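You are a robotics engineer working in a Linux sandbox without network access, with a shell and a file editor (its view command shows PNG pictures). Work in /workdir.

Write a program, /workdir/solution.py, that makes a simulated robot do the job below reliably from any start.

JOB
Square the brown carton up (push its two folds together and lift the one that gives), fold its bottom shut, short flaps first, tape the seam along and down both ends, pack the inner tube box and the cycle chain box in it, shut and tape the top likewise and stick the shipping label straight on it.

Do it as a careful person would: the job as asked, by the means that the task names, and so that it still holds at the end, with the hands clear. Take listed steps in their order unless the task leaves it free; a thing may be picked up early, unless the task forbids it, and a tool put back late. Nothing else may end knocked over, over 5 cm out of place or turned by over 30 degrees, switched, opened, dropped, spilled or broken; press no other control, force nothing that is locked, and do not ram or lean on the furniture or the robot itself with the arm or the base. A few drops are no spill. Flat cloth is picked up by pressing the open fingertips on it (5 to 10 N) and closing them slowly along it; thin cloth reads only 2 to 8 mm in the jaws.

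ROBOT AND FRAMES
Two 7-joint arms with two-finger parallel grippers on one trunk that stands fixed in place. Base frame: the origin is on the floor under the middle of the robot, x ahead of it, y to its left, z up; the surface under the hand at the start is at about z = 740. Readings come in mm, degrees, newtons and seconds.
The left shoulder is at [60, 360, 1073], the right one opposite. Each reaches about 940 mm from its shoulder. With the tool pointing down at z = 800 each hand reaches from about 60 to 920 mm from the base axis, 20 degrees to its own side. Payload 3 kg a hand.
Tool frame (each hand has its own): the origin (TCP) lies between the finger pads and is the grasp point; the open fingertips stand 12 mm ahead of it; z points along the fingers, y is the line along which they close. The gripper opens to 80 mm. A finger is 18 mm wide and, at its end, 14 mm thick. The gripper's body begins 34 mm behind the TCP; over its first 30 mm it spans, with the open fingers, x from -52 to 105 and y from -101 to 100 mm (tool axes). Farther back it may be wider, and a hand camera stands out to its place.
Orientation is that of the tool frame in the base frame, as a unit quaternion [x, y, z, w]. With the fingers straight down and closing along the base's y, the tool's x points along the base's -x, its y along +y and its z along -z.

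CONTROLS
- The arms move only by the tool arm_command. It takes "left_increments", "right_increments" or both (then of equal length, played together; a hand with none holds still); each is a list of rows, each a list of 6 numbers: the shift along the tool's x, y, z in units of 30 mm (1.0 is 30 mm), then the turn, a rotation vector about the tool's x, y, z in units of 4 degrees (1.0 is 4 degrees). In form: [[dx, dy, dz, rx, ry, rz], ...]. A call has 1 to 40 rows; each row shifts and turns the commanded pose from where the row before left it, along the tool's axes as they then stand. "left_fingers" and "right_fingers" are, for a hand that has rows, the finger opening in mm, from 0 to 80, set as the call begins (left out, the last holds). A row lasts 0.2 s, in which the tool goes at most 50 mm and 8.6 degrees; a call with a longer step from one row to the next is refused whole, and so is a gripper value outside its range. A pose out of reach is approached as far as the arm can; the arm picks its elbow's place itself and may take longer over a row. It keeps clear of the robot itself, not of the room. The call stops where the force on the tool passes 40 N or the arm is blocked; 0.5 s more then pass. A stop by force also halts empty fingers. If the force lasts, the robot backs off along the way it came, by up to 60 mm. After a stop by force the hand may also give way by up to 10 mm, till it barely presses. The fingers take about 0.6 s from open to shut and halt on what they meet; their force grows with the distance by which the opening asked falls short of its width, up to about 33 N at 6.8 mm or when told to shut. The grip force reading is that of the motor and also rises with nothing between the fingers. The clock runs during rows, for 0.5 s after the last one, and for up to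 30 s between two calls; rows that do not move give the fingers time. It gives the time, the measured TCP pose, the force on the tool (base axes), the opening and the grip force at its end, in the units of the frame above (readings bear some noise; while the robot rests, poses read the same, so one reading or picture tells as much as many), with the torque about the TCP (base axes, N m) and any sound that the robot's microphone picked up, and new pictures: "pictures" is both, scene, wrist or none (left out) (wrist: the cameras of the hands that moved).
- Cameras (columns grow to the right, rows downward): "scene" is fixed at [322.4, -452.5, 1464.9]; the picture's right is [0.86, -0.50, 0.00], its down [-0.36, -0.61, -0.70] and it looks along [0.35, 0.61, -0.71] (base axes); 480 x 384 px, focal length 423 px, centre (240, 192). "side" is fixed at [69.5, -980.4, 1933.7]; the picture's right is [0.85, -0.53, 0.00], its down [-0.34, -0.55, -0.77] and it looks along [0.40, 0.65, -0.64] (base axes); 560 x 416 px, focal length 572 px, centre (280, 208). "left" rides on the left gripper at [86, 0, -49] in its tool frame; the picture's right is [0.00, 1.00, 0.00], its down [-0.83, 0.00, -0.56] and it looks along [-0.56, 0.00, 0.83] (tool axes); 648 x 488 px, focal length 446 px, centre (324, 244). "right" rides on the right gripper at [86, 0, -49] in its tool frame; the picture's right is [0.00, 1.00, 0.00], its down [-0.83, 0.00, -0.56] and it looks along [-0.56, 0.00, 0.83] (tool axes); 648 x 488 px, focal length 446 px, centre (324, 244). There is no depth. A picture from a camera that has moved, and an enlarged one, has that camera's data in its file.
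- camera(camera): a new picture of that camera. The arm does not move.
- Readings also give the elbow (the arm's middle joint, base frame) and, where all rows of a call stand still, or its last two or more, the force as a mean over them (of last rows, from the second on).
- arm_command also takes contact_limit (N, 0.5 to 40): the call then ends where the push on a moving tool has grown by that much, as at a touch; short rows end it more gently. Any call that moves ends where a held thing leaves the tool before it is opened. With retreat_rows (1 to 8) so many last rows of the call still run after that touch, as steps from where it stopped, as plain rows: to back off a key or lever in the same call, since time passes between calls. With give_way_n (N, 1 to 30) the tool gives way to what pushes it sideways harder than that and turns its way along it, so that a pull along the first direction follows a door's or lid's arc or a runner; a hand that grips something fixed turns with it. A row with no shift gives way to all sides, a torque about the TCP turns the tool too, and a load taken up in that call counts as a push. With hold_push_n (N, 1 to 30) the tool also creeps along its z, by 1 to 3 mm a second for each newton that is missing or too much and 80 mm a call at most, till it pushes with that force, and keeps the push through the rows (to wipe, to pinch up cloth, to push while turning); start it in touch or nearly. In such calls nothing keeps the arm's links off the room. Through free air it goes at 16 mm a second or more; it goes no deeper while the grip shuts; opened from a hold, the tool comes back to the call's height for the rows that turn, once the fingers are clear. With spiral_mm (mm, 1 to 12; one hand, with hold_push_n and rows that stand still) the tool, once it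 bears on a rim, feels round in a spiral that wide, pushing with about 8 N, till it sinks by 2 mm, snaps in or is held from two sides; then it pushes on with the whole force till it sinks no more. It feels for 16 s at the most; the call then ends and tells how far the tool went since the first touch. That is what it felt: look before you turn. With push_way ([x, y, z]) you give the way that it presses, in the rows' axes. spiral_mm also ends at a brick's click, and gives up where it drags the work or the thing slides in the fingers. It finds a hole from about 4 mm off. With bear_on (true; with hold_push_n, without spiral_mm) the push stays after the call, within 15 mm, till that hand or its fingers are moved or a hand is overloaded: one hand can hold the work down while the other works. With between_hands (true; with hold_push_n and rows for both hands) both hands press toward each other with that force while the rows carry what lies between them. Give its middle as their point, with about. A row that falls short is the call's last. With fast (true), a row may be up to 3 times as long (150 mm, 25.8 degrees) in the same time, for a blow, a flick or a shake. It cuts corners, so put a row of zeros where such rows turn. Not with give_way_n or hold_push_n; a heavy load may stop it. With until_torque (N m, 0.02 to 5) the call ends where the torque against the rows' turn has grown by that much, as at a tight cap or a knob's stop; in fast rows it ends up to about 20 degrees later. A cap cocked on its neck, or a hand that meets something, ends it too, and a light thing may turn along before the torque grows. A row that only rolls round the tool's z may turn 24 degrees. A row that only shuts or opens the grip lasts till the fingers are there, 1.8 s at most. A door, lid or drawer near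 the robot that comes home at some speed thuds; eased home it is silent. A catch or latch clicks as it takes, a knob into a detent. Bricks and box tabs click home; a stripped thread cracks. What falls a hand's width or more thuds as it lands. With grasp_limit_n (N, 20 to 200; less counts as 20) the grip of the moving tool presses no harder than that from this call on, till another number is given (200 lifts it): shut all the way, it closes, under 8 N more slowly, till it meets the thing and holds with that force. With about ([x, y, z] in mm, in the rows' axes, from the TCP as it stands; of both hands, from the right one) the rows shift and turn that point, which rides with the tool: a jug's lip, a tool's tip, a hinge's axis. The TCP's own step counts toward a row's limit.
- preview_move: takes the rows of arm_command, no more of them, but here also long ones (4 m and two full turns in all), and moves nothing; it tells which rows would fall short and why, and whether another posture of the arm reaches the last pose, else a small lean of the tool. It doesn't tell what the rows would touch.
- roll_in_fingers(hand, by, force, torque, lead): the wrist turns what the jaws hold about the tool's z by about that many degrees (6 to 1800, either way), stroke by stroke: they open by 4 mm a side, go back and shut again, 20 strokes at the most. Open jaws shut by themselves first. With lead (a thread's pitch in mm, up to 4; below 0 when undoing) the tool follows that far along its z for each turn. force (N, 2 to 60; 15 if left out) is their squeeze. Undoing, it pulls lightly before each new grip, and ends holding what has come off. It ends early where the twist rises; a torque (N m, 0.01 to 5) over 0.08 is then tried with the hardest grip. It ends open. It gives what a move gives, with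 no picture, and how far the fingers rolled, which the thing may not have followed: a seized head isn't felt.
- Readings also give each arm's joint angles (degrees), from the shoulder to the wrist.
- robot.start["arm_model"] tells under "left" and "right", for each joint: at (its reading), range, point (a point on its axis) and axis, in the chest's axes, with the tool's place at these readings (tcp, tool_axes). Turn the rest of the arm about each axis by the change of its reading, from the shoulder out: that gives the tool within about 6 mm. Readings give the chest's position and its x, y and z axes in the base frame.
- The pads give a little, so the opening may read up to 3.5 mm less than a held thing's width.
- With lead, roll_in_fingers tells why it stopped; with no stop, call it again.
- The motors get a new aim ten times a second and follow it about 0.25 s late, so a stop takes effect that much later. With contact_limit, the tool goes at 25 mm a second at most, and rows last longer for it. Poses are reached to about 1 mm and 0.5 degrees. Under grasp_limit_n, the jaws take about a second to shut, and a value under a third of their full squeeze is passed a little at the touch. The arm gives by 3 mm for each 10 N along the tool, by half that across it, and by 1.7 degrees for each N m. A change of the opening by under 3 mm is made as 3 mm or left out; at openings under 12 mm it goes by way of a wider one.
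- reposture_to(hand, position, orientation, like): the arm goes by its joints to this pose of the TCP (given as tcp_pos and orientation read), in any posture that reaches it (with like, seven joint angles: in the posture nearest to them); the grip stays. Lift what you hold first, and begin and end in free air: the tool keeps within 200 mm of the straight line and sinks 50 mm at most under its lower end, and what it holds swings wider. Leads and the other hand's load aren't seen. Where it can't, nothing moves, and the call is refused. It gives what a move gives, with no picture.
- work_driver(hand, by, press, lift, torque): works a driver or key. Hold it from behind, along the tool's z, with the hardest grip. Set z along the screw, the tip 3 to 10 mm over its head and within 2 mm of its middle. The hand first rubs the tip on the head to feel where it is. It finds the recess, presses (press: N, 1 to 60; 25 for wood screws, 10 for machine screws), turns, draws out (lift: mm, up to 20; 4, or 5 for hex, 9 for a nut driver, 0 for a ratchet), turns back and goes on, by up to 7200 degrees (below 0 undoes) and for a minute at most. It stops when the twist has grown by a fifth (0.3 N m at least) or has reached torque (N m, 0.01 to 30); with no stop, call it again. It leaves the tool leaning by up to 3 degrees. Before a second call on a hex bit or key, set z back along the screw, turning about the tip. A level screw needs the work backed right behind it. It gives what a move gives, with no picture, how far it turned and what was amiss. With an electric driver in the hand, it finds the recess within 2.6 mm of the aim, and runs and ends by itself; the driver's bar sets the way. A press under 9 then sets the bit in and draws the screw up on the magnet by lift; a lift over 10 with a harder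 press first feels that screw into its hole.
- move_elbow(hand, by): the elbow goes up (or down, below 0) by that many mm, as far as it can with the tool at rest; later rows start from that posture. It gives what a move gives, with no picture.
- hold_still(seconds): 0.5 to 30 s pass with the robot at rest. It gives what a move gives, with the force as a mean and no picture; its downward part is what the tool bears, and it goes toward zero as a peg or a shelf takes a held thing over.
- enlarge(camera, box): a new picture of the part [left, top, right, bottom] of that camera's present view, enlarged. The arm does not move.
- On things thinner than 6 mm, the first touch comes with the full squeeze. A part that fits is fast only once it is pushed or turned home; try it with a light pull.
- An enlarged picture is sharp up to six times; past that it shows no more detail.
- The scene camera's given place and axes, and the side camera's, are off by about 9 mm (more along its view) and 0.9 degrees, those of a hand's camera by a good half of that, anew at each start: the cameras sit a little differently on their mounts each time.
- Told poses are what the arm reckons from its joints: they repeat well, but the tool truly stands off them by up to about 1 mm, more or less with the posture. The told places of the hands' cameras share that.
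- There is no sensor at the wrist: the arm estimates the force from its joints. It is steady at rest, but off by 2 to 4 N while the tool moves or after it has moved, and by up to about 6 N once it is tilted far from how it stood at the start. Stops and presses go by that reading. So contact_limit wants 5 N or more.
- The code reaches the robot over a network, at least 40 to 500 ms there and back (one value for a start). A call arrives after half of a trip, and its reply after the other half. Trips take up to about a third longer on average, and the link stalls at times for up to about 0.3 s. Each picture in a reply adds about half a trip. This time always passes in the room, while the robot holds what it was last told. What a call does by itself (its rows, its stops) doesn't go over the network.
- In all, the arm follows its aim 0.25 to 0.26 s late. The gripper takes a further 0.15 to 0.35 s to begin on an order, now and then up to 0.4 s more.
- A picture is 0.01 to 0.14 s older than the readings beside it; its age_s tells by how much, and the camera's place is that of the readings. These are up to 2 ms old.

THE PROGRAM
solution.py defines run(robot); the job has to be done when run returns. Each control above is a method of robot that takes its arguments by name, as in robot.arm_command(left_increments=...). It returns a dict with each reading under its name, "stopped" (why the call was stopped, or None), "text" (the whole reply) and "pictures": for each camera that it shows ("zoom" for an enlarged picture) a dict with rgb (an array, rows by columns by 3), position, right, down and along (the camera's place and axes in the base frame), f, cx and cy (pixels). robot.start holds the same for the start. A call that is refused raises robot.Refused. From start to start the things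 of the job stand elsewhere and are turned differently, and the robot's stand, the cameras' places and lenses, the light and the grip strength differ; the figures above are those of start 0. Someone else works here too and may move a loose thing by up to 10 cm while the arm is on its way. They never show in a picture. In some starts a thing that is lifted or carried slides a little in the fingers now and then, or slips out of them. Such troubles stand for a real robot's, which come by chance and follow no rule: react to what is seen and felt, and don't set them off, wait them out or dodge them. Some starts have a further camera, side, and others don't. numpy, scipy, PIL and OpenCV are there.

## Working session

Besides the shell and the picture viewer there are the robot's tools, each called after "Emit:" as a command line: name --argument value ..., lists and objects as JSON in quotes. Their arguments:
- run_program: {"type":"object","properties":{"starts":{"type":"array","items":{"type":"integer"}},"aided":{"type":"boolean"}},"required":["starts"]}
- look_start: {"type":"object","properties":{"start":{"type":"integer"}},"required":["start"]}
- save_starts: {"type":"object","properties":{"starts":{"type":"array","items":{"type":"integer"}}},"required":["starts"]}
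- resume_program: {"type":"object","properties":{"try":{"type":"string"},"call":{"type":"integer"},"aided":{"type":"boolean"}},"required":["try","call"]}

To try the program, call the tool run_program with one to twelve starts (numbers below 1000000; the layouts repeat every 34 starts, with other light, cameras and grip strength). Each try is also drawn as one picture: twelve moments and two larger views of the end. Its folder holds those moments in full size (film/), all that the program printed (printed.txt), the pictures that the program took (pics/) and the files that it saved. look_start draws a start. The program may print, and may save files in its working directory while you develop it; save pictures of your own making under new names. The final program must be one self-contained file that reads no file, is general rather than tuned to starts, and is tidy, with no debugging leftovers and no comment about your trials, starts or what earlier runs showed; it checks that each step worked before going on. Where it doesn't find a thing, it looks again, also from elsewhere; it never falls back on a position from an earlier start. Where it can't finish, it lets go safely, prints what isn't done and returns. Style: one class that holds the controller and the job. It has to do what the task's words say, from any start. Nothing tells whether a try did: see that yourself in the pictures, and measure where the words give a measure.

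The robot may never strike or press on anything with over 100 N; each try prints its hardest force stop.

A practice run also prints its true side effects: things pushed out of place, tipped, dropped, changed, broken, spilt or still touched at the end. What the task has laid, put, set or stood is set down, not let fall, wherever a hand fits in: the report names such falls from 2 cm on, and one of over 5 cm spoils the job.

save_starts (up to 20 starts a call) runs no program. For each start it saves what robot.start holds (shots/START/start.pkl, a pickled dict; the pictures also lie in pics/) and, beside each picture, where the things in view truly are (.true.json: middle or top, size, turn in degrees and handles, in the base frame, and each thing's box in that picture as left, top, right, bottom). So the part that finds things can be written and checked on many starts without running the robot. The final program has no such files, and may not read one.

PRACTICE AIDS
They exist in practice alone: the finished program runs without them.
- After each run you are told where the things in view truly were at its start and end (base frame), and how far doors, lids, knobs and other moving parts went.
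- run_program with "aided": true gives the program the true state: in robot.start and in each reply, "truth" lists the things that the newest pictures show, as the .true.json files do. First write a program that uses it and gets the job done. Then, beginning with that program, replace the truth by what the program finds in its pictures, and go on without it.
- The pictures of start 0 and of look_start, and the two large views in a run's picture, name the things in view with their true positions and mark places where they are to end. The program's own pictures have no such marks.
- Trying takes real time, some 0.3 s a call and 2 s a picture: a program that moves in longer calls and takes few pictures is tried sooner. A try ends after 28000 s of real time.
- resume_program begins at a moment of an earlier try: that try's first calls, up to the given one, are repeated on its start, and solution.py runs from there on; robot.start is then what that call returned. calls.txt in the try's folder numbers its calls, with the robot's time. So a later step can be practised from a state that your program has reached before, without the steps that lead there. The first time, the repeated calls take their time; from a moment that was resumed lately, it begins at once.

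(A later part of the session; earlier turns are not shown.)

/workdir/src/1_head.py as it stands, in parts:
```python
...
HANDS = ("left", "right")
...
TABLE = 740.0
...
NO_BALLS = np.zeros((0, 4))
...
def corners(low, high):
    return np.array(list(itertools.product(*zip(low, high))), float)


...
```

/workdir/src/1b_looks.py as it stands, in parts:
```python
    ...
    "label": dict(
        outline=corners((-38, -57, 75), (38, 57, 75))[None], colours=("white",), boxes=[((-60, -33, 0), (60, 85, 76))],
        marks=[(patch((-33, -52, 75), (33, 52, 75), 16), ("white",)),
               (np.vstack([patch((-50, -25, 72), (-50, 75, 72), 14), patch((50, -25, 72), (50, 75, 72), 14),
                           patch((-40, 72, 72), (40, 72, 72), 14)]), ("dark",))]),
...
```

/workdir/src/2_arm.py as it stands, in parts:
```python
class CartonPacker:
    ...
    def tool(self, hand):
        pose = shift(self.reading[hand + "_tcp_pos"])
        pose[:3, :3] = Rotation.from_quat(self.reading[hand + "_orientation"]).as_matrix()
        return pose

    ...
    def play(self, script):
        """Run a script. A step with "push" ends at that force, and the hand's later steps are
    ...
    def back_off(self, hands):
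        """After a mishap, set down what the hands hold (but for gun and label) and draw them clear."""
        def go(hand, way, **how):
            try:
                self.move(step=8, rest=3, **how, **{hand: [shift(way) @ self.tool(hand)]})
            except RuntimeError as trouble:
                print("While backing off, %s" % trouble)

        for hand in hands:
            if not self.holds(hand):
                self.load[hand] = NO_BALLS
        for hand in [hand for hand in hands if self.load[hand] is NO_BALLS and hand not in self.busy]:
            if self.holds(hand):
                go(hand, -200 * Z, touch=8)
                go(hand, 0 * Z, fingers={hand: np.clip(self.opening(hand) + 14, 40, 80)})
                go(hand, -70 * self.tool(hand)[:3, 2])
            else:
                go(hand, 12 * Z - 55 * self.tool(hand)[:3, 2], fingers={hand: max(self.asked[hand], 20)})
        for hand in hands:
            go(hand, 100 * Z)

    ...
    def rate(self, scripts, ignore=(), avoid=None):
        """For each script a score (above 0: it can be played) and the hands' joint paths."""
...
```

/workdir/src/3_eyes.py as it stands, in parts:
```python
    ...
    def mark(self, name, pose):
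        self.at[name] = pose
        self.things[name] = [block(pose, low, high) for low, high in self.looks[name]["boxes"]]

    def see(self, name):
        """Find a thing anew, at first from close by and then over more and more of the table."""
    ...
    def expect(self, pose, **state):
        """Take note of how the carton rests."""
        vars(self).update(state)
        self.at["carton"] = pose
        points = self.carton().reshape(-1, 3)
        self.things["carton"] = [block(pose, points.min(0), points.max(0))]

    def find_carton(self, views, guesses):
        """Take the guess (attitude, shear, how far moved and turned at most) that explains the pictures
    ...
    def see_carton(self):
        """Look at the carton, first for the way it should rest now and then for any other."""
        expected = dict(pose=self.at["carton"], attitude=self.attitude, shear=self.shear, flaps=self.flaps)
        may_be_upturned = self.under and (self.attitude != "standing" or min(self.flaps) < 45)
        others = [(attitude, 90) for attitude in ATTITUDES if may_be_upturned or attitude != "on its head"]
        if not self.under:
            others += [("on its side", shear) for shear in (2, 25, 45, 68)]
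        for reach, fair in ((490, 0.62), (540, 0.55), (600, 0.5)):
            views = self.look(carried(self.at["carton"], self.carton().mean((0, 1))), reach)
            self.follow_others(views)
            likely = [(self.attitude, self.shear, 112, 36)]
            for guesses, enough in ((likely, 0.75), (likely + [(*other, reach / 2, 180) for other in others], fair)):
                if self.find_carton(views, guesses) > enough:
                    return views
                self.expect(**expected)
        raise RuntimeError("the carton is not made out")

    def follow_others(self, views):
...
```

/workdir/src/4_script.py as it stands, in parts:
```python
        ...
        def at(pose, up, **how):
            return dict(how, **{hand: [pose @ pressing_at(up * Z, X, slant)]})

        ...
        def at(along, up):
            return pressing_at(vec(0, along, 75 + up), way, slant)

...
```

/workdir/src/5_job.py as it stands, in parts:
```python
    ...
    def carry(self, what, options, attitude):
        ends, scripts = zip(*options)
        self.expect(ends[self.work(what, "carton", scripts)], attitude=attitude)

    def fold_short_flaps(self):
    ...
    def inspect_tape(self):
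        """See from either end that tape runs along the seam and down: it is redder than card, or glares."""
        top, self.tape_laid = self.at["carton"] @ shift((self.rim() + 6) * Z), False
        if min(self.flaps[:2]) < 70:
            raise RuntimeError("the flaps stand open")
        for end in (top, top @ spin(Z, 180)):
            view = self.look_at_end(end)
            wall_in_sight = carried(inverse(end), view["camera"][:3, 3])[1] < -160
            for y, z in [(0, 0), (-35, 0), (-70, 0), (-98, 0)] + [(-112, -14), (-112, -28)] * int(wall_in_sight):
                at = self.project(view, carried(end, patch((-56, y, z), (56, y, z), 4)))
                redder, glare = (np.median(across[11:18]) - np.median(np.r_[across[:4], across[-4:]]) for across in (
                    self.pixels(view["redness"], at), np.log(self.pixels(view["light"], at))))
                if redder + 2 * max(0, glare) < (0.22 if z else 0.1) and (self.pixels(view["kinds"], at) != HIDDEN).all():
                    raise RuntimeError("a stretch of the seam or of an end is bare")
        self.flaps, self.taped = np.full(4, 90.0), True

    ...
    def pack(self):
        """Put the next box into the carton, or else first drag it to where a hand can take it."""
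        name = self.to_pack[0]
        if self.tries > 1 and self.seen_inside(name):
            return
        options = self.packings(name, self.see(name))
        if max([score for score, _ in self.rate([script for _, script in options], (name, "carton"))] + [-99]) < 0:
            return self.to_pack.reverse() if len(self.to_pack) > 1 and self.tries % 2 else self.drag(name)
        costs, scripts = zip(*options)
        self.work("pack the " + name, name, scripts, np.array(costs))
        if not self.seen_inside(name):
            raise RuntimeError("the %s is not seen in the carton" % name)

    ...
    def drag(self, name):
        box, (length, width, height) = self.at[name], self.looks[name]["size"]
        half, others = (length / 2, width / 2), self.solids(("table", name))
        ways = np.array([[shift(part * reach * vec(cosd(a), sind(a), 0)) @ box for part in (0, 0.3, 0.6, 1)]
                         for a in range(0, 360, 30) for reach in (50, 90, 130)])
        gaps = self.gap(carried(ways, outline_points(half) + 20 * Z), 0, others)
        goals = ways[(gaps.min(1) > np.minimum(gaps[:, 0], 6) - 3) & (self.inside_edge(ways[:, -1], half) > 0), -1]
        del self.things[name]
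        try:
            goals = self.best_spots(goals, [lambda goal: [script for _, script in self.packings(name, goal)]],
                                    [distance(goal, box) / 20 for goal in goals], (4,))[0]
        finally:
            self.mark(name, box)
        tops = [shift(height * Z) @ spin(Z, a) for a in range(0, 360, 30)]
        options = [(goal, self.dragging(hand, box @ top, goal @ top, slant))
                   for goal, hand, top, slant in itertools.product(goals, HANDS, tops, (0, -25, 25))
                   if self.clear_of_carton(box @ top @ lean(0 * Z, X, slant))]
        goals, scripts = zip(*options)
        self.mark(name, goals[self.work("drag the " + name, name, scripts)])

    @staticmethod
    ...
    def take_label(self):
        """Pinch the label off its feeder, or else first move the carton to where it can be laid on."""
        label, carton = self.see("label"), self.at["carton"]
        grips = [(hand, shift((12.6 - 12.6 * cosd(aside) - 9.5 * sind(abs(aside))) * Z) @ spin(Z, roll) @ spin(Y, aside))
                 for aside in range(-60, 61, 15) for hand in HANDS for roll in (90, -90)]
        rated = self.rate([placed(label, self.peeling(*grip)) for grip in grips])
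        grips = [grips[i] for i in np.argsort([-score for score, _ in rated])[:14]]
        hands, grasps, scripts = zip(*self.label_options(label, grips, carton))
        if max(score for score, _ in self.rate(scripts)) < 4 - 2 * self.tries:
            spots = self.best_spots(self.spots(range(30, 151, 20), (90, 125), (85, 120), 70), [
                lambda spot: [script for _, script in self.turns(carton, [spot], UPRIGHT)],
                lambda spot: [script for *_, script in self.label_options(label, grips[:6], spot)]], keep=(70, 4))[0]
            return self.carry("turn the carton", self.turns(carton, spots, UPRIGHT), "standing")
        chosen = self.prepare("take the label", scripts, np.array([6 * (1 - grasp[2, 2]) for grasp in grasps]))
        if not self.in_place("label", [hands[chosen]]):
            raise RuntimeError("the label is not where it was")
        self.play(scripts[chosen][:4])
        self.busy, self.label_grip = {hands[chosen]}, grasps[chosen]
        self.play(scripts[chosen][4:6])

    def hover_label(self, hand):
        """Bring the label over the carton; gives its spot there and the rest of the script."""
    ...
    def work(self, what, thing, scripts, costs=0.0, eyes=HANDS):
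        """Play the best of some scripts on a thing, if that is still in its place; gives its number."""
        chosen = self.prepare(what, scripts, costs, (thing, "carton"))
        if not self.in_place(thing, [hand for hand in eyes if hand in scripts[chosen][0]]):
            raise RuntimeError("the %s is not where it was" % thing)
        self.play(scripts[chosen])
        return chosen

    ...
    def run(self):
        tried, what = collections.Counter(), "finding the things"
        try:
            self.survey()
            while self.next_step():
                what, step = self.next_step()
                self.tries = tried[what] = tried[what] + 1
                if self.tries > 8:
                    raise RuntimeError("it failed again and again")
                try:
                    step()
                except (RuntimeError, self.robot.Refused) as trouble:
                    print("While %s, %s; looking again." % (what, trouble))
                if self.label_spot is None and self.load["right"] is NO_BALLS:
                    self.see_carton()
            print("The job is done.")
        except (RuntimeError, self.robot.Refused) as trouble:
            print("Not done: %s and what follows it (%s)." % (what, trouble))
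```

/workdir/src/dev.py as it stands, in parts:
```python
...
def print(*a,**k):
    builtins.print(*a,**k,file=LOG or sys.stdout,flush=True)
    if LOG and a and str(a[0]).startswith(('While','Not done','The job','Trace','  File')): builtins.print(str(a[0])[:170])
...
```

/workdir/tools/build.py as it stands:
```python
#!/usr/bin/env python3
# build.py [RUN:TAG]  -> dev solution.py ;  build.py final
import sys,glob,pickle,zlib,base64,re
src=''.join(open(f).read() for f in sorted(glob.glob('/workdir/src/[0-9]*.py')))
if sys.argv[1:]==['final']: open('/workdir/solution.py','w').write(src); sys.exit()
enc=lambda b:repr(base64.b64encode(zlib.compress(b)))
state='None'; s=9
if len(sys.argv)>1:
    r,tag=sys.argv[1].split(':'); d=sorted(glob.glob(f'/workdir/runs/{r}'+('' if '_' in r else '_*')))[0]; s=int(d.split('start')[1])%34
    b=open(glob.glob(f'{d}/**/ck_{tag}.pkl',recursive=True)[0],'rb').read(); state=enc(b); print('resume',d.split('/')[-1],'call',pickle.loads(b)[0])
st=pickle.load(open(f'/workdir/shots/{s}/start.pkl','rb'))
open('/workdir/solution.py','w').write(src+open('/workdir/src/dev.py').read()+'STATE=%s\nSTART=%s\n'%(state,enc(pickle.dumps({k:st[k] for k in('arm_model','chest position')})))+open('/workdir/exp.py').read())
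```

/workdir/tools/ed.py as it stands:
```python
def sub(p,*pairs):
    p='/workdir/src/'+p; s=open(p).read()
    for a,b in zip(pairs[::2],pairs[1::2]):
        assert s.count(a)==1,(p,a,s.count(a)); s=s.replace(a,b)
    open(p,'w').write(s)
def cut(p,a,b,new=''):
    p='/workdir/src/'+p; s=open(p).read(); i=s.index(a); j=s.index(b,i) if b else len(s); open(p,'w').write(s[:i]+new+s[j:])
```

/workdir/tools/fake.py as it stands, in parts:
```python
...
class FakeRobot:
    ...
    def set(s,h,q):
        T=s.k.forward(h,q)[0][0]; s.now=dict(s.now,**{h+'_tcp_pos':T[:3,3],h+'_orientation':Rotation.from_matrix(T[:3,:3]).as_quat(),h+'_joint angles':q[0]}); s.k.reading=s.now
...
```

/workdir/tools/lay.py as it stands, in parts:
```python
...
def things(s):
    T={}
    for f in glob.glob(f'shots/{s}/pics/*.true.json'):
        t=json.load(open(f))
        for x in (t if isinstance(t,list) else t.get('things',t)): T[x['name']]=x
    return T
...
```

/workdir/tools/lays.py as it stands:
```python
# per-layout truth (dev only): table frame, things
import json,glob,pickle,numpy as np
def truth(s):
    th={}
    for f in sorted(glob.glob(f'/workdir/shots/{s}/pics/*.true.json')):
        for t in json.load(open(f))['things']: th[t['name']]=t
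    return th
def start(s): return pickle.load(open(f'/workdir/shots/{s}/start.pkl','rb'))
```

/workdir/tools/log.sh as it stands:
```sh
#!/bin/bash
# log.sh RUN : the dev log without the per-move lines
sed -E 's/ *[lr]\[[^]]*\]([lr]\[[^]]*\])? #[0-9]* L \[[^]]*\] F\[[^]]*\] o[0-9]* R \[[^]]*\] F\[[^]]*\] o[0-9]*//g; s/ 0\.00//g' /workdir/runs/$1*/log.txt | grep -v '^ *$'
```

Emit:
run_program --starts '[24,61,51,63]' --aided true

```text
start 24: the program ran to its end; ended at 1162 s after 565 calls; force stops 8, the hardest at 58 N; side effects: none; picture: runs/090_start24/film.png
truly, at the start (base frame, mm): brown carton middle [588.0, -319.0, 742.0], turned -58.0 degrees; inner tube box middle [739.0, -170.0, 764.0], turned -140.0 degrees; brown carton inside top [554.0, -340.0, 818.0], turned -58.0 degrees; cycle chain box middle [738.0, -43.0, 756.0], turned 21.0 degrees; shipping label middle [821.0, -228.0, 815.0], turned -141.0 degrees; brown carton left bottom flap middle [501.0, -331.0, 748.0], turned to 0.0 degrees (shut 90.0, open 0.0); brown carton front bottom flap middle [516.0, -363.0, 742.0], turned to 0.0 degrees (shut 90.0, open 0.0); brown carton left wall middle [569.0, -289.0, 748.0], turned to 2.0 degrees (shut 90.0, open 0.0); brown carton back bottom flap middle [596.0, -490.0, 751.0], turned to 0.0 degrees (shut 90.0, open 0.0); brown carton left top flap middle [637.0, -247.0, 748.0], turned to 0.0 degrees (shut 90.0, open 0.0); red tape gun middle [367.0, -625.0, 769.0], turned -40.0 degrees; brown carton right bottom flap middle [618.0, -518.0, 744.0], turned to -0.0 degrees (shut 90.0, open 0.0); brown carton back wall middle [667.0, -446.0, 751.0], turned to 178.0 degrees (shut 90.0, open 0.0); brown carton front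 top flap middle [659.0, -275.0, 742.0], turned to 0.0 degrees (shut 90.0, open 0.0); brown carton back top flap middle [738.0, -402.0, 751.0], turned to 0.0 degrees (shut 90.0, open 0.0); label feeder middle [838.0, -248.0, 777.0], turned -141.0 degrees
truly, at the end (base frame, mm): brown carton middle [619.0, -354.0, 787.0], turned -91.0 degrees; inner tube box middle [739.0, -170.0, 764.0], turned -140.0 degrees; brown carton inside top [542.0, -353.0, 748.0], turned -91.0 degrees; cycle chain box middle [738.0, -43.0, 756.0], turned 21.0 degrees; shipping label middle [822.0, -228.0, 815.0], turned -141.0 degrees; brown carton back top flap middle [465.0, -359.0, 871.0], turned to 0.5 degrees (shut 90.0, open 0.0); brown carton left top flap middle [543.0, -244.0, 867.0], turned to 0.0 degrees (shut 90.0, open 0.0); brown carton right top flap middle [541.0, -468.0, 867.0], turned to 0.4 degrees (shut 90.0, open 0.0); brown carton front top flap middle [619.0, -354.0, 871.0], turned to 0.0 degrees (shut 90.0, open 0.0); brown carton back wall middle [465.0, -359.0, 787.0], turned to 92.5 degrees (shut 90.0, open 0.0); brown carton left wall middle [543.0, -244.0, 787.0], turned to 87.5 degrees (shut 90.0, open 0.0); brown carton right wall middle [541.0, -468.0, 787.0], turned to 87.5 degrees (shut 90.0, open 0.0); brown carton left bottom flap middle [544.0, -283.0, 746.0], turned to 89.9 degrees (shut 90.0, open 0.0); brown carton back bottom flap middle [503.0, -359.0, 742.0], turned to 90.2 degrees (shut 90.0, open 0.0); brown carton right bottom flap middle [540.0, -430.0, 746.0], turned to 89.9 degrees (shut 90.0, open 0.0); red tape gun middle [370.0, -625.0, 769.0], turned -41.0 degrees
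truly, parts that move: brown carton left bottom flap turns from 90 (shut) to 0 (open) degrees: 0 at the start, 0 to 115.1 on the way, 89.9 at the end; brown carton front bottom flap turns from 90 (shut) to 0 (open) degrees: 0 at the start, -0.9 to 90.3 on the way, 90.2 at the end; brown carton left wall turns from 90 (shut) to 0 (open) degrees: 2 at the start, 2 to 135 on the way, 87.5 at the end; brown carton back bottom flap turns from 90 (shut) to 0 (open) degrees: 0 at the start, -1.9 to 90.3 on the way, 90.2 at the end; brown carton left top flap turns from 90 (shut) to 0 (open) degrees: 0 at the start, 0 to 0 on the way, 0 at the end; brown carton right bottom flap turns from 90 (shut) to 0 (open) degrees: -0 at the start, -0 to 115.6 on the way, 89.9 at the end; brown carton back wall turns from 90 (shut) to 0 (open) degrees: 178 at the start, 45 to 178 on the way, 92.5 at the end; brown carton front top flap turns from 90 (shut) to 0 (open) degrees: 0 at the start, -3 to 2.7 on the way, 0 at the end
While inspecting the bottom's tape, the flaps stand open; looking again.
While packing the inner tube box, a move fell short: stopped in row 10 (right hand): the force on the tool passed its limit at 56 N (the readings are from after the stop)
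While packing the inner tube box, a move fell short: stopped in row 11 (right hand): the force on the tool passed its limit at 58 N (the readings are from after the stop)
While packing the inner tube box, a move fell short: stopped in row 10 (right hand): the force on the tool passed its limit at 52 N (the readings are from after the stop)
While packing the inner tube box, a move fell short: stopped in row 10 (right hand): the force on the tool passed its limit at 53 N (the readings are from after the stop)
While packing the inner tube box, a move fell short: stopped in row 10 (right hand): the force on the tool passed its limit at 54 N (the readings are from after the stop)
While packing the inner tube box, a move fell short: stopped in row 11 (right hand): the force on the tool passed its limit at 48 N (the readings are from after the stop)
While packing the inner tube box, a move fell short: stopped in row 11 (right hand): the force on the tool passed its limit at 57 N (the readings are from after the stop)
While packing the inner tube box, a move fell short: stopped in row 10 (right hand): the force on the tool passed its limit at 52 N (the readings are from after the stop)
Not done: packing the inner tube box and what follows it (it failed again and again).

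start 61: the program ran to its end; ended at 1142 s after 509 calls; force stops 0; side effects: spares label is still touched; picture: runs/090_start61/film.png
truly, at the start (base frame, mm): brown carton middle [671.0, -368.0, 742.0], turned -127.0 degrees; inner tube box middle [775.0, -56.0, 764.0], turned -166.0 degrees; brown carton inside top [640.0, -344.0, 818.0], turned -127.0 degrees; cycle chain box middle [641.0, -112.0, 756.0], turned 58.0 degrees; shipping label middle [841.0, -168.0, 815.0], turned -136.0 degrees; brown carton back bottom flap middle [514.0, -437.0, 751.0], turned to 0.0 degrees (shut 90.0, open 0.0); brown carton back wall middle [581.0, -488.0, 751.0], turned to 178.0 degrees (shut 90.0, open 0.0); brown carton front bottom flap middle [604.0, -317.0, 742.0], turned to 0.0 degrees (shut 90.0, open 0.0); brown carton left bottom flap middle [629.0, -292.0, 748.0], turned to 0.0 degrees (shut 90.0, open 0.0); brown carton back top flap middle [647.0, -538.0, 751.0], turned to 0.0 degrees (shut 90.0, open 0.0); red tape gun middle [367.0, -625.0, 769.0], turned -40.0 degrees; brown carton left wall middle [692.0, -340.0, 748.0], turned to 2.0 degrees (shut 90.0, open 0.0); brown carton front top flap middle [738.0, -419.0, 742.0], turned to 0.0 degrees (shut 90.0, open 0.0); brown carton left top flap middle [756.0, -388.0, 748.0], turned to 0.0 degrees (shut 90.0, open 0.0)
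truly, at the end (base frame, mm): brown carton middle [566.0, -418.0, 787.0], turned 173.0 degrees; inner tube box middle [546.0, -336.0, 770.0], turned -101.0 degrees; brown carton inside top [576.0, -342.0, 748.0], turned 173.0 degrees; cycle chain box middle [600.0, -345.0, 762.0], turned 79.0 degrees; shipping label middle [788.0, -111.0, 976.0], turned -137.0 degrees; label feeder middle [859.0, -187.0, 777.0], turned -136.0 degrees; brown carton back top flap middle [575.0, -303.0, 833.0], turned to 90.3 degrees (shut 90.0, open 0.0); brown carton back wall middle [580.0, -265.0, 787.0], turned to 92.4 degrees (shut 90.0, open 0.0); brown carton left top flap middle [646.0, -353.0, 829.0], turned to 90.0 degrees (shut 90.0, open 0.0); brown carton left wall middle [684.0, -356.0, 787.0], turned to 87.6 degrees (shut 90.0, open 0.0); brown carton back bottom flap middle [575.0, -303.0, 742.0], turned to 90.0 degrees (shut 90.0, open 0.0); brown carton front top flap middle [571.0, -380.0, 833.0], turned to 90.3 degrees (shut 90.0, open 0.0); brown carton left bottom flap middle [646.0, -353.0, 745.0], turned to 89.7 degrees (shut 90.0, open 0.0); brown carton right top flap middle [500.0, -331.0, 829.0], turned to 90.0 degrees (shut 90.0, open 0.0); brown carton front bottom flap middle [571.0, -380.0, 742.0], turned to 90.0 degrees (shut 90.0, open 0.0)
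truly, parts that move: brown carton back bottom flap turns from 90 (shut) to 0 (open) degrees: 0 at the start, -2 to 90.3 on the way, 90 at the end; brown carton back wall turns from 90 (shut) to 0 (open) degrees: 178 at the start, 45 to 178 on the way, 92.4 at the end; brown carton front bottom flap turns from 90 (shut) to 0 (open) degrees: 0 at the start, -0.4 to 90.3 on the way, 90 at the end; brown carton left bottom flap turns from 90 (shut) to 0 (open) degrees: 0 at the start, 0 to 116 on the way, 89.7 at the end; brown carton back top flap turns from 90 (shut) to 0 (open) degrees: 0 at the start, -1.8 to 90.3 on the way, 90.3 at the end; brown carton left wall turns from 90 (shut) to 0 (open) degrees: 2 at the start, 2 to 135 on the way, 87.6 at the end; brown carton front top flap turns from 90 (shut) to 0 (open) degrees: 0 at the start, -0.6 to 90.3 on the way, 90.3 at the end; brown carton left top flap turns from 90 (shut) to 0 (open) degrees: 0 at the start, 0 to 115.9 on the way, 90 at the end
Not done: taking the label and what follows it (the carton is not made out).

start 51: the program ran to its end; ended at 1506 s after 652 calls; force stops 0; side effects: none; picture: runs/090_start51/film.png
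truly, at the start (base frame, mm): brown carton middle [591.0, 168.0, 742.0], turned -86.0 degrees; inner tube box middle [437.0, 460.0, 764.0], turned 1.0 degrees; brown carton inside top [551.0, 165.0, 818.0], turned -86.0 degrees; cycle chain box middle [408.0, 349.0, 756.0], turned -47.0 degrees; shipping label middle [564.0, 443.0, 815.0], turned -84.0 degrees; brown carton back bottom flap middle [518.0, 12.0, 751.0], turned to 0.0 degrees (shut 90.0, open 0.0); brown carton front bottom flap middle [507.0, 162.0, 742.0], turned to 0.0 degrees (shut 90.0, open 0.0); brown carton left bottom flap middle [508.0, 197.0, 748.0], turned to 0.0 degrees (shut 90.0, open 0.0); brown carton back wall middle [601.0, 18.0, 751.0], turned to 178.0 degrees (shut 90.0, open 0.0); brown carton left wall middle [588.0, 203.0, 748.0], turned to 2.0 degrees (shut 90.0, open 0.0); label feeder middle [590.0, 446.0, 777.0], turned -84.0 degrees; brown carton back top flap middle [685.0, 24.0, 751.0], turned to 0.0 degrees (shut 90.0, open 0.0); red tape gun middle [552.0, -233.0, 769.0], turned 5.0 degrees
truly, at the end (base frame, mm): brown carton middle [524.0, -57.0, 787.0], turned 177.0 degrees; brown carton inside top [528.0, 19.0, 748.0], turned 177.0 degrees; cycle chain box middle [506.0, 21.0, 762.0], turned 87.0 degrees; shipping label middle [509.0, -12.0, 835.0], turned -92.0 degrees; brown carton right top flap middle [458.0, 21.0, 829.0], turned to 89.9 degrees (shut 90.0, open 0.0); brown carton front top flap middle [526.0, -19.0, 833.0], turned to 90.3 degrees (shut 90.0, open 0.0); brown carton back top flap middle [536.0, 58.0, 833.0], turned to 90.2 degrees (shut 90.0, open 0.0); brown carton right wall middle [420.0, 25.0, 787.0], turned to 92.4 degrees (shut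 90.0, open 0.0); red tape gun middle [554.0, -230.0, 769.0], turned 4.0 degrees; brown carton left top flap middle [605.0, 17.0, 829.0], turned to 89.9 degrees (shut 90.0, open 0.0); brown carton back wall middle [538.0, 96.0, 787.0], turned to 87.6 degrees (shut 90.0, open 0.0); brown carton front bottom flap middle [526.0, -19.0, 742.0], turned to 90.0 degrees (shut 90.0, open 0.0); brown carton back bottom flap middle [536.0, 58.0, 742.0], turned to 90.0 degrees (shut 90.0, open 0.0); brown carton left wall middle [643.0, 14.0, 787.0], turned to 92.4 degrees (shut 90.0, open 0.0); brown carton left bottom flap middle [605.0, 17.0, 745.0], turned to 89.7 degrees (shut 90.0, open 0.0)
truly, parts that move: brown carton back bottom flap turns from 90 (shut) to 0 (open) degrees: 0 at the start, -2.2 to 90.3 on the way, 90 at the end; brown carton front bottom flap turns from 90 (shut) to 0 (open) degrees: 0 at the start, -0.3 to 90.3 on the way, 90 at the end; brown carton left bottom flap turns from 90 (shut) to 0 (open) degrees: 0 at the start, 0 to 116 on the way, 89.7 at the end; brown carton back wall turns from 90 (shut) to 0 (open) degrees: 178 at the start, 45 to 178 on the way, 87.6 at the end; brown carton left wall turns from 90 (shut) to 0 (open) degrees: 2 at the start, 2 to 135 on the way, 92.4 at the end; brown carton back top flap turns from 90 (shut) to 0 (open) degrees: 0 at the start, -0.1 to 90.3 on the way, 90.2 at the end; brown carton left top flap turns from 90 (shut) to 0 (open) degrees: 0 at the start, 0 to 114.5 on the way, 89.9 at the end; brown carton front top flap turns from 90 (shut) to 0 (open) degrees: 0 at the start, -1.9 to 90.3 on the way, 90.3 at the end
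While taping the top, a move fell short: stopped in row 9 (left hand): the held thing left the tool; the commanded pose is now the measured one; looking again.
While taping the top, a move fell short: stopped in row 8 (left hand): the held thing left the tool; the commanded pose is now the measured one; looking again.
The job is done.

start 63: the program ran to its end; ended at 1219 s after 586 calls; force stops 0; side effects: none; picture: runs/090_start63/film.png
truly, at the start (base frame, mm): brown carton middle [635.0, -278.0, 742.0], turned -105.0 degrees; inner tube box middle [734.0, -48.0, 764.0], turned 123.0 degrees; brown carton inside top [597.0, -268.0, 818.0], turned -105.0 degrees; cycle chain box middle [819.0, 34.0, 756.0], turned -7.0 degrees; shipping label middle [826.0, -128.0, 815.0], turned -130.0 degrees; brown carton back bottom flap middle [515.0, -401.0, 751.0], turned to 0.0 degrees (shut 90.0, open 0.0); brown carton back wall middle [596.0, -423.0, 751.0], turned to 178.0 degrees (shut 90.0, open 0.0); brown carton right wall middle [586.0, -457.0, 744.0], turned to 2.0 degrees (shut 90.0, open 0.0); brown carton front bottom flap middle [554.0, -256.0, 742.0], turned to 0.0 degrees (shut 90.0, open 0.0); brown carton left bottom flap middle [567.0, -223.0, 748.0], turned to 0.0 degrees (shut 90.0, open 0.0); brown carton left wall middle [644.0, -244.0, 748.0], turned to 2.0 degrees (shut 90.0, open 0.0); brown carton back top flap middle [676.0, -445.0, 751.0], turned to 0.0 degrees (shut 90.0, open 0.0); brown carton front top flap middle [716.0, -300.0, 742.0], turned to 0.0 degrees (shut 90.0, open 0.0); red tape gun middle [437.0, -555.0, 769.0], turned -40.0 degrees; brown carton left top flap middle [721.0, -265.0, 748.0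], turned to 0.0 degrees (shut 90.0, open 0.0); label feeder middle [846.0, -145.0, 777.0], turned -130.0 degrees
truly, at the end (base frame, mm): brown carton middle [588.0, -236.0, 787.0], turned -6.0 degrees; inner tube box middle [609.0, -317.0, 770.0], turned -98.0 degrees; brown carton inside top [580.0, -312.0, 748.0], turned -6.0 degrees; cycle chain box middle [545.0, -307.0, 763.0], turned 84.0 degrees; shipping label middle [571.0, -272.0, 835.0], turned -97.0 degrees; brown carton left top flap middle [510.0, -303.0, 829.0], turned to 90.0 degrees (shut 90.0, open 0.0); brown carton back top flap middle [582.0, -351.0, 833.0], turned to 90.2 degrees (shut 90.0, open 0.0); brown carton front top flap middle [584.0, -274.0, 833.0], turned to 90.3 degrees (shut 90.0, open 0.0); brown carton left wall middle [472.0, -301.0, 787.0], turned to 87.6 degrees (shut 90.0, open 0.0); brown carton right top flap middle [656.0, -321.0, 829.0], turned to 90.0 degrees (shut 90.0, open 0.0); brown carton back wall middle [578.0, -389.0, 787.0], turned to 92.4 degrees (shut 90.0, open 0.0); brown carton left bottom flap middle [510.0, -303.0, 745.0], turned to 89.7 degrees (shut 90.0, open 0.0); brown carton front bottom flap middle [584.0, -274.0, 742.0], turned to 90.0 degrees (shut 90.0, open 0.0); brown carton back bottom flap middle [582.0, -351.0, 742.0], turned to 90.0 degrees (shut 90.0, open 0.0); brown carton right wall middle [694.0, -324.0, 787.0], turned to 87.6 degrees (shut 90.0, open 0.0); label feeder middle [846.0, -145.0, 777.0], turned -130.0 degrees
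truly, parts that move: brown carton back bottom flap turns from 90 (shut) to 0 (open) degrees: 0 at the start, -2 to 90.3 on the way, 90 at the end; brown carton back wall turns from 90 (shut) to 0 (open) degrees: 178 at the start, 45 to 178 on the way, 92.4 at the end; brown carton right wall turns from 90 (shut) to 0 (open) degrees: 2 at the start, 2 to 135 on the way, 87.6 at the end; brown carton front bottom flap turns from 90 (shut) to 0 (open) degrees: 0 at the start, -1 to 90.3 on the way, 90 at the end; brown carton left bottom flap turns from 90 (shut) to 0 (open) degrees: 0 at the start, 0 to 115.2 on the way, 89.7 at the end; brown carton left wall turns from 90 (shut) to 0 (open) degrees: 2 at the start, 2 to 135 on the way, 87.6 at the end; brown carton back top flap turns from 90 (shut) to 0 (open) degrees: 0 at the start, -1.6 to 90.3 on the way, 90.2 at the end; brown carton front top flap turns from 90 (shut) to 0 (open) degrees: 0 at the start, -2.4 to 90.3 on the way, 90.3 at the end
The job is done.
```

```bash
cd /workdir; tools/log.sh 090_start24 | cut -c1-400 | sed -n '/== taping the bottom/,$p' | head -36; echo; tools/log.sh 090_start61 | cut -c1-300 | tail -12; cat /tmp/fake1.txt | cut -c1-260 | grep -v "OK$"; grep -c "OK$" /tmp/fake1.txt
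```

```text
== taping the bottom #147 t360 cpu106
  turn the carton: 20/24 score 20 #149 {104/107}{136/137}
    C q0.86 standing (605,-324|80.6) sh 87 [53 47 81 84]  err [-1.3 -1.1  0.5] Kbf=53 fbf=52 lw=87 rw=87 #167
== taping the bottom #167 t404 cpu118
<tape  [1.5 1.3] -0.2>  take the tape gun: 0/1 score 16 #175 {125/126}  tape the seam: 2/9 score 3 #186 (gun [0.3 0.  0.2]){268/271}[l 16.3>18.7 +2mm o-0.8](rip1)[r 6.7>6.7 +0mm o+0.0](rip2)(rip1)[r 9.2>9.2 +0mm o+0.0](rip1)(rip6)(rip1)[l 17.4>22.4 +3mm o+0.3](rip1)[r 6.2>6.2 +0mm o+0.0](rip2)(snap1)  put the tape gun back: 0/1 score 16 #211 {132/132}
    C q0.92 standing (606,-325|81.4) sh 88 [86 69 89 85]  err [-0.5 -0.5  0.5] lw=88 rw=88 #223
== inspecting the bottom's tape #223 t523 cpu120
While inspecting the bottom's tape, the flaps stand open; looking again.
    C q0.90 standing (606,-325|81.5) sh 88 [89 91 89 84]  err [-0.9 -0.5  0.5] lw=88 rw=88 #229
== taping the bottom #229 t529 cpu121
<tape  [1.4 1.8] -0.6>  take the tape gun: 0/1 score 17 #237 {127/128}  tape the seam: 8/9 score 7 #247 (gun [-0.1  0.2  1. ]){186/193}[l 16.1>19.3 +2mm o+0.0](rip1)[r 6.6>6.6 +0mm o+0.0](rip2)(rip1)[r 7.8>9.6 +1mm o+0.0](rip1)(rip6)(rip1)[l 21.9>21.9 +0mm o+0.0](rip1)[r 6.2>6.2 +0mm o+0.0](rip2)(snap1)  put the tape gun back: 0/1 score 17 #272 {134/134}
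    C q0.95 standing (607,-325|81.6) sh 88 [84 85 90 91]  err [-0.7 -0.7  0.5] lw=88 #285
== inspecting the bottom's tape #285 t643 cpu124
 0.21/-0.03 0.18/0.04 0.19/0.01 0.18/0.00 0.69/-0.16 0.65/-0.14 0.58/-0.05 0.53/-0.10 0.50/-0.18 0.50/-0.17 0.50/-0.04 0.49/-0.07
    C q0.88 standing (607,-325|81.8) sh 88 [90 90 90 90]  err [-0.7 -0.6  0.5] lw=88 rw=88 #300
== turning the carton over #300 t663 cpu125
  lay the carton down: 0/12 score 14 #304 {99/126}{130/133}
    C q0.87 on its end (617,-257|108.7) sh 92 [1 1 0 0]  err [-0.1 -2.3  0. ] lw=88 #324
== standing the carton up, top uppermost #324 t729 cpu151
  stand the carton up: 45/96 score 12 #327 {112/113}
    C q0.87 standing (542,-355|-1.0) sh 93 [1 1 2 4]  err [-0.4 -0.9 -0.2] lw=88 rw=88 #344
== packing the inner tube box #344 t782 cpu167
<inner [-1.1  1.2] 0.2>  pack the inner tube box: 80/104 score 1 #353 {118/120}   !stop #357 L [ 280  300 1270] F[-1  0  0] o58 R [ 743 -169  826] F[-3  2  5] o70
[] [ 31.1 -57.4  -7.5 134.4  -6.5 102.7  25.6] [  6.6  45.7  11.3  88.8 -15.   45.2 -14.4]
While packing the inner tube box, a move fell short: stopped in row 10 (right hand): the force on the tool passed its limit at 56 N (the readings are from after the stop); the commanded pose is now the measured one; looking again.
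    C q0.94 standing (542,-355|-0.7) sh 93 [1 2 2 2]  err [-0.4 -1.  -0.2] lw=88 rw=88 #368
== packing the inner tube box #368 t822 cpu169
<inner [-0.5 -0.1] 0.5>  pack the inner tube box: 80/104 score 1 #384 {118/120}   !stop #388 L [ 280  300 1270] F[-1 -1  0] o58 R [ 741 -168  826] F[-2  3  4] o70
[] [ 23.6 -56.9  -3.9 134.5  -3.4 102.1  20.8] [  3.9  46.   14.7  89.1 -17.9  45.3 -13.2]
While packing the inner tube box, a move fell short: stopped in row 11 (right hand): the force on the tool passed its limit at 58 N (the readings are from after the stop); the commanded pose is now the measured one; looking again.
    C q0.92 standing (542,-355|-0.7) sh 93 [1 2 2 1]  err [-0.4 -1.4 -0.2] lw=88 rw=88 #396
== packing the inner tube box #396 t871 cpu172
<inner [-0.9  1. ] 0.1>  pack the inner tube box: 80/104 score 1 #411 {118/120}   !stop #415 L [ 280  299 1270] F[-2 -1 -1] o58 R [ 742 -169  826] F[-4  1  5] o70
[] [ 31.  -57.5  -7.4 134.3  -6.3 102.6  25.4] [ 13.5  45.    3.   89.   -5.8  44.7 -19.6]
While packing the inner tube box, a move fell short: stopped in row 10 (right hand): the force on the tool passed its limit at 52 N (the readings are from after the stop); the commanded pose is now the measured one; looking again.
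    C q0.89 standing (544,-356|-0.6) sh 92 [2 1 2 4]  err [-1.8 -0.5 -0.2] lw=88 rw=88 #423

== inspecting the top's tape #470 t1078 cpu195
 0.06/0.09 0.03/0.16 0.01/0.18 -0.07/0.22 0.62/-0.12 0.53/-0.09 0.54/-0.10 0.45/-0.18 0.45/-0.15 0.46/-0.12 0.62/-0.06 0.54/-0.10
    C q0.90 standing (571,-341|82.4) sh 93 [90 90 90 90]  err [ 1.7 -0.3 -0.2] lw=88 rw=88 #485
== taking the label #485 t1100 cpu195
<label [ 3.2 -1.4] -0.3>  take the label: 2/56 score 8 #495 {106/112}
    C q0.00 standing (571,-341|82.4) sh 93 [90 90 90 90]  err [ 1.9 -0.1 -0.2] lw=88 #505
    C q0.00 standing (571,-341|82.4) sh 93 [90 90 90 90]  err [ 1.9 -0.1 -0.2] lw=88 #505
    C q0.00 standing (571,-341|82.4) sh 93 [90 90 90 90]  err [ 1.9 -0.1 -0.2] lw=88 #507
    C q0.00 standing (571,-341|82.4) sh 93 [90 90 90 90]  err [ 1.9 -0.1 -0.2] lw=88 #507
    C q0.00 standing (571,-341|82.4) sh 93 [90 90 90 90]  err [ 1.9 -0.1 -0.2] lw=88 #509
    C q0.00 standing (571,-341|82.4) sh 93 [90 90 90 90]  err [ 1.9 -0.1 -0.2] lw=88 #509
Not done: taking the label and what follows it (the carton is not made out).
15
```

```bash
cd /workdir && python3 - <<'EOF'
import sys; sys.path.insert(0,'/workdir/tools')
import lays
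T=lays.truth(24); print(T['label feeder']); print(T['shipping label'])
EOF
python3 tools/off.py 090_start24 2 640 353p 384p; tools/log.sh 090_start24 | cut -c1-300 | sed -n '5,14p'; tools/log.sh 090_start61 | cut -c1-300 | sed -n '5,14p'
```

```text
{'name': 'label feeder', 'centre': [838.0, -248.0, 777.0], 'size': [120.0, 118.0, 75.0], 'yaw': -141.0, 'tilt': 0, 'foot_top_z': [740.0, 815.0], 'box': [332, 159, 409, 235]}
{'name': 'shipping label', 'centre': [821.0, -228.0, 815.0], 'size': [76.0, 114.0, 0.0], 'yaw': -141.0, 'tilt': 0, 'foot_top_z': [814.0, 816.0], 'box': [333, 154, 394, 205]}
== squaring the carton #34 t48 cpu17
  slide the carton: 12/146 score 12 #38 {182/182}{120/124}
    C q0.95 on its side (484,-349|-122.0) sh 1 [0 1 1 0]  err [-1.5 -0.8  1. ] lw=2 rw=2 #53
== squaring the carton #53 t109 cpu50
  square the carton: 0/1 score 2 #55 {174/175}{154/154}
    C q0.95 on its side (484,-347|-122.3) sh 79 [-1  1  0 -1]  err [-1.7  0.2  0.3] lw=80 rw=80 #75
== standing the carton up, bottom uppermost #75 t187 cpu83
  stand the carton up: 59/64 score 10 #79 {205/226}
    C q0.95 standing (572,-340|-0.3) sh 80 [ 1 -1  1  0]  err [-1.6 -0.9  0.5] lw=80 rw=80 #95
== folding the bottom's short flaps #95 t244 cpu102
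== squaring the carton #34 t52 cpu19
  slide the carton: 291/292 score 18 #36 {96/97}
    C q0.95 on its side (492,-357|-127.5) sh 1 [1 0 2 1]  err [ 1.2 -0.2  1.3] lw=2 #49
== squaring the carton #49 t106 cpu58
  square the carton: 0/1 score 2 #52 {121/122}{102/107}
    C q0.90 on its side (454,-402|-127.6) sh 84 [0 1 2 0]  err [1.1 0.2 0.2] lw=84 rw=84 #72
== standing the carton up, bottom uppermost #72 t188 cpu96
  stand the carton up: 59/80 score 7 #77 {261/261}
    C q0.91 standing (579,-310|-0.3) sh 83 [ 0 -1 -2  0]  err [1.6 0.8 0.5] lw=83 rw=83 #93
== folding the bottom's short flaps #93 t252 cpu116Traceback (most recent call last):
  File "/workdir/tools/off.py", line 37, in <module>
    b,V=load(sys.argv[1],int(a.rstrip('kp'))); ims.append(draw(b,V[0],None if 'p' in a or 'carton' not in b.at else carton(b)+[carried(b.at[k],getattr(b,'looks',LOOKS)[k]['outline']) for k in b.things if k in LOOKS and k!='leaflet'],'k' in a))
        ~~~~^^^^^^^^^^^^^^^^^^^^^^^^^^^^^^^^^
  File "/workdir/tools/off.py", line 18, in load
    r.d=pickle.load(open(d+'/view_%04d.pkl'%n,'rb')); r.n=n; b.__dict__.update({k:v for k,v in r.d['state'].items() if k!='record'})
                    ~~~~^^^^^^^^^^^^^^^^^^^^^^^^^^^
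FileNotFoundError: [Errno 2] No such file or directory: '/workdir/runs/090_start24/view_0353.pkl'
```

```bash
cd /workdir && python3 tools/off.py 090_start24 2 640 355 349p || ls runs/090_start24/view_03[45]*
```

```text
(no output)
```

View /workdir/v/a.png

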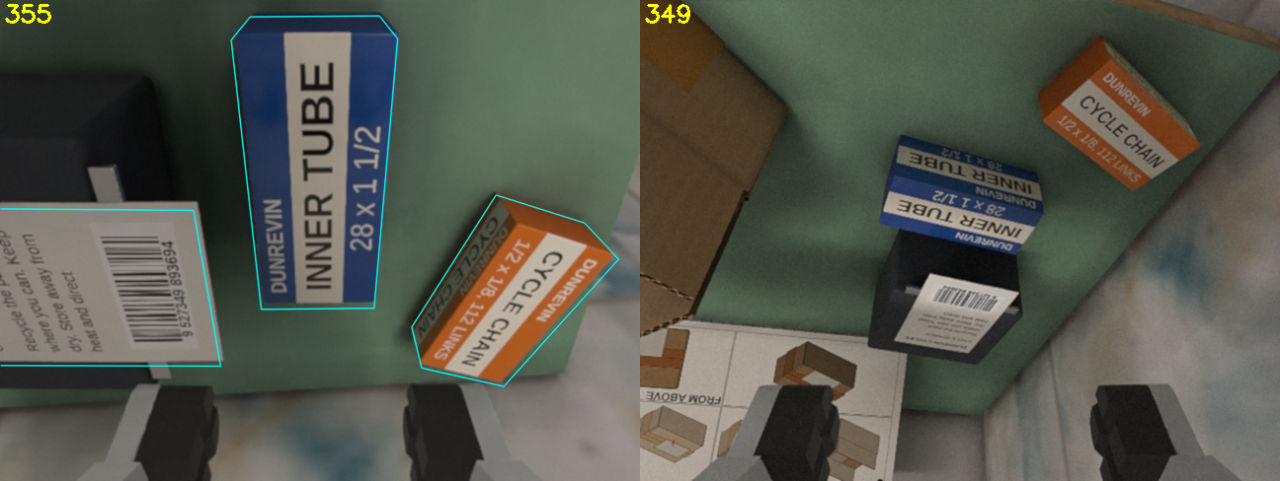

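```bash
cd /workdir && python3 - <<'EOF'
import sys; sys.path.insert(0,'/workdir/tools')
from ed import *
sub('1b_looks.py','''        outline=corners((-38, -57, 75), (38, 57, 75))[None], colours=("white",), boxes=[((-60, -33, 0), (60, 85, 76))],
''','''        outline=corners((-38, -57, 75), (38, 57, 75))[None], colours=("white",),
        boxes=[((-60, -33, 0), (60, 85, 76)), ((-38, -57, 70), (38, -33, 76))],
''')
sub('5_job.py','''        label, carton = self.see("label"), self.at["carton"]
''','''        label, carton = self.see("label"), self.at["carton"]
        del self.things["label"][1:]                     # its free end is no longer to be kept clear of
''','''        self.play(scripts[chosen][4:6])
''','''        self.play(scripts[chosen][4:6])
        self.hover_label(hands[chosen])
''','''        if min(self.flaps[:2]) < 70:
            raise RuntimeError("the flaps stand open")''','''        if np.mean(self.flaps[:2]) < 66:
            raise RuntimeError("the flaps stand open")''',
'''        if max([score for score, _ in self.rate([script for _, script in options], (name, "carton"))] + [-99]) < 0:
''','''        scores = [score for score, _ in self.rate([script for _, script in options], (name, "carton"))]
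        if max(scores, default=-99) < (5 if self.tries in (3, 6) else 0):
''','''            print("Not done: %s and what follows it (%s)." % (what, trouble))
''','''            self.busy, self.load = set(), dict.fromkeys(HANDS, NO_BALLS)
            self.back_off([hand for hand in HANDS if self.asked[hand] == 0])
            print("Not done: %s and what follows it (%s)." % (what, trouble))
''')
sub('2_arm.py','''                go(hand, -200 * Z, touch=8)''','''                go(hand, (TABLE - self.tool(hand)[2, 3]) * Z, touch=8)''')
sub('3_eyes.py','''                self.expect(**expected)
        raise RuntimeError("the carton is not made out")''','''                self.expect(**expected)
        if not self.busy:
            raise RuntimeError("the carton is not made out")''')
EOF
python3 - <<'EOF'
s=open('/workdir/tools/fake.py').read()
print('hover' in s)
EOF
cat /tmp/fake1.txt | cut -c1-250; pgrep -f fake.py
```

```text
False
0 #535 152s (198,-521|-136) (116,-601|-136) (185,-465|-15) (145,-465|85) [near] (142,-465|90) (105,-545|0) (141,-505|85) take:2 carr:5 hold:5 OK
1 #592 176s (174,-473|-124) (110,-568|-124) (145,-505|-15) (145,-465|85) [near] (178,-453|110) (99,-545|-0) (141,-505|85) (148,-465|30) take:-1 carr:-1 carr:-2 OK
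2 #541 166s (151,-487|-48) (209,-499|-136) (126,-579|-136) (145,-555|-15) (145,-515|85) [near] (142,-435|90) (99,-515|0) pack:1 (141,-555|85) hold:5 OK
3 #525 161s (79,-499|-88) squa:5 (83,-614|-88) (99,-595|0) (145,-515|85) [near] (142,-435|90) (105,-515|0) (141,-555|85) carr:3 hold:4 OK
4 #550 155s (198,-523|-136) (116,-603|-136) (155,-555|0) (141,-475|85) (142,-435|90) (155,-475|0) (195,-475|85) carr:4 hold:4 OK
5 #566 153s (143,-451|-112) (100,-557|-112) (195,-515|-15) (155,-475|85) (142,-435|90) (99,-515|0) DRAG (195,-515|85) hold:5 OK
6 #538 152s (233,-425|-124) (169,-520|-124) (99,-505|0) (145,-465|85) [near] (163,-453|110) (99,-545|-0) pack:1 (141,-505|85) hold:5 OK
7 #550 150s (198,-473|-136) (116,-553|-136) (185,-465|-15) (145,-505|85) [near] (142,-465|90) (105,-545|0) pack:1 (145,-425|85) hold:4 OK
8 #550 151s (198,-497|-136) (116,-577|-136) (155,-465|0) (155,-465|85) (188,-453|110) (99,-505|-0) (195,-505|85) hold:5 OK
9 #531 150s (174,-499|-124) (110,-594|-124) (195,-515|-15) (141,-475|85) (142,-435|90) (155,-475|15) pack:1 (195,-515|85) hold:5 OK
10 #512 142s (209,-473|-136) (126,-553|-136) (185,-465|-15) (145,-465|85) [near] (142,-465|90) (105,-505|-0) pack:1 (141,-505|85) hold:5 OK
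11 #545 137s (174,-475|-124) (110,-570|-124) (127,-555|-15) (156,-475|70) tape:3 [near] (170,-435|90) (99,-515|0) [near] hold:4 OK
12 #586 218s (75,-478|-147) (90,-478|-136) (89,-538|-136) (160,-371|15) (159,-371|70) tape:5 [near] (164,-430|90) (169,-512|0) (169,-399|70) no-hold  OK
13 #527 144s (209,-497|-136) (126,-577|-136) (185,-465|-15) (145,-465|85) [near] (180,-465|90) (105,-545|0) (141,-505|85) hold:5 OK
14 #631 156s (109,-461|-125) (129,-574|-125) (160,-371|15) (161,-478|85) tape:5 (166,-459|90) (148,-399|-15) pack:4 DRAG (159,-427|70) tape:3 no-hold  OK
15 #534 140s (187,-501|-124) (123,-596|-124) (99,-485|0) (195,-565|85) [near] (268,-457|70) (195,-445|0) pack:1 (141,-565|85) hold:5 OK
13926
13937
13938
```

```bash
cd /workdir && python3 - <<'EOF'
import sys; sys.path.insert(0,'/workdir/tools')
from ed import *
sub('5_job.py','''        ends, scripts = zip(*options)
        self.expect(ends[self.work(what, "carton", scripts)], attitude=attitude)
''','''        chosen = self.work(what, "carton", [script for _, script in options])
        self.expect(options[chosen][0], attitude=attitude)
''','''        goals, scripts = zip(*options)
        self.mark(name, goals[self.work("drag the " + name, name, scripts)])
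''','''        chosen = self.work("drag the " + name, name, [script for _, script in options])
        self.mark(name, options[chosen][0])
''')
sub('3_eyes.py','''                if self.find_carton(views, guesses) > enough:
                    return views
''','''                if self.find_carton(views, guesses) > enough:
                    return
''')
EOF
sleep 540; tail -n +17 /tmp/fake1.txt | cut -c1-250
```

```text
16 #545 149s (174,-499|-124) (110,-594|-124) (195,-515|-15) (155,-475|85) (142,-435|90) (115,-515|0) pack:1 (195,-475|85) hold:5 OK
17 #581 163s (213,-449|-124) (149,-544|-124) (245,-465|-15) (205,-425|85) (198,-453|110) (165,-465|-0) DRAG (205,-505|85) take:4 hold:4 OK
18 #544 145s (198,-497|-136) (116,-577|-136) (185,-465|-15) (145,-465|85) [near] (178,-453|110) (105,-465|-0) (145,-505|85) hold:4 OK
19 #561 157s (211,-499|-136) (128,-579|-136) (155,-555|0) (195,-515|85) [near] (268,-503|110) (99,-475|-0) DRAG hold:5 OK
20 #551 154s (198,-497|-136) (116,-577|-136) (135,-465|-15) (175,-505|70) [near] (163,-453|110) (99,-505|-0) DRAG (156,-465|70) [near] take:3 carr:4 carr:3 hold:4 OK
21 #543 169s (189,-475|-124) (125,-570|-124) (165,-475|-15) (245,-515|85) [near] (142,-475|90) (205,-475|15) pack:3 (165,-475|85) hold:4 OK
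```

```bash
cd /workdir && pkill -f fake.py
python3 tools/build.py
```

```text
(no output)
```

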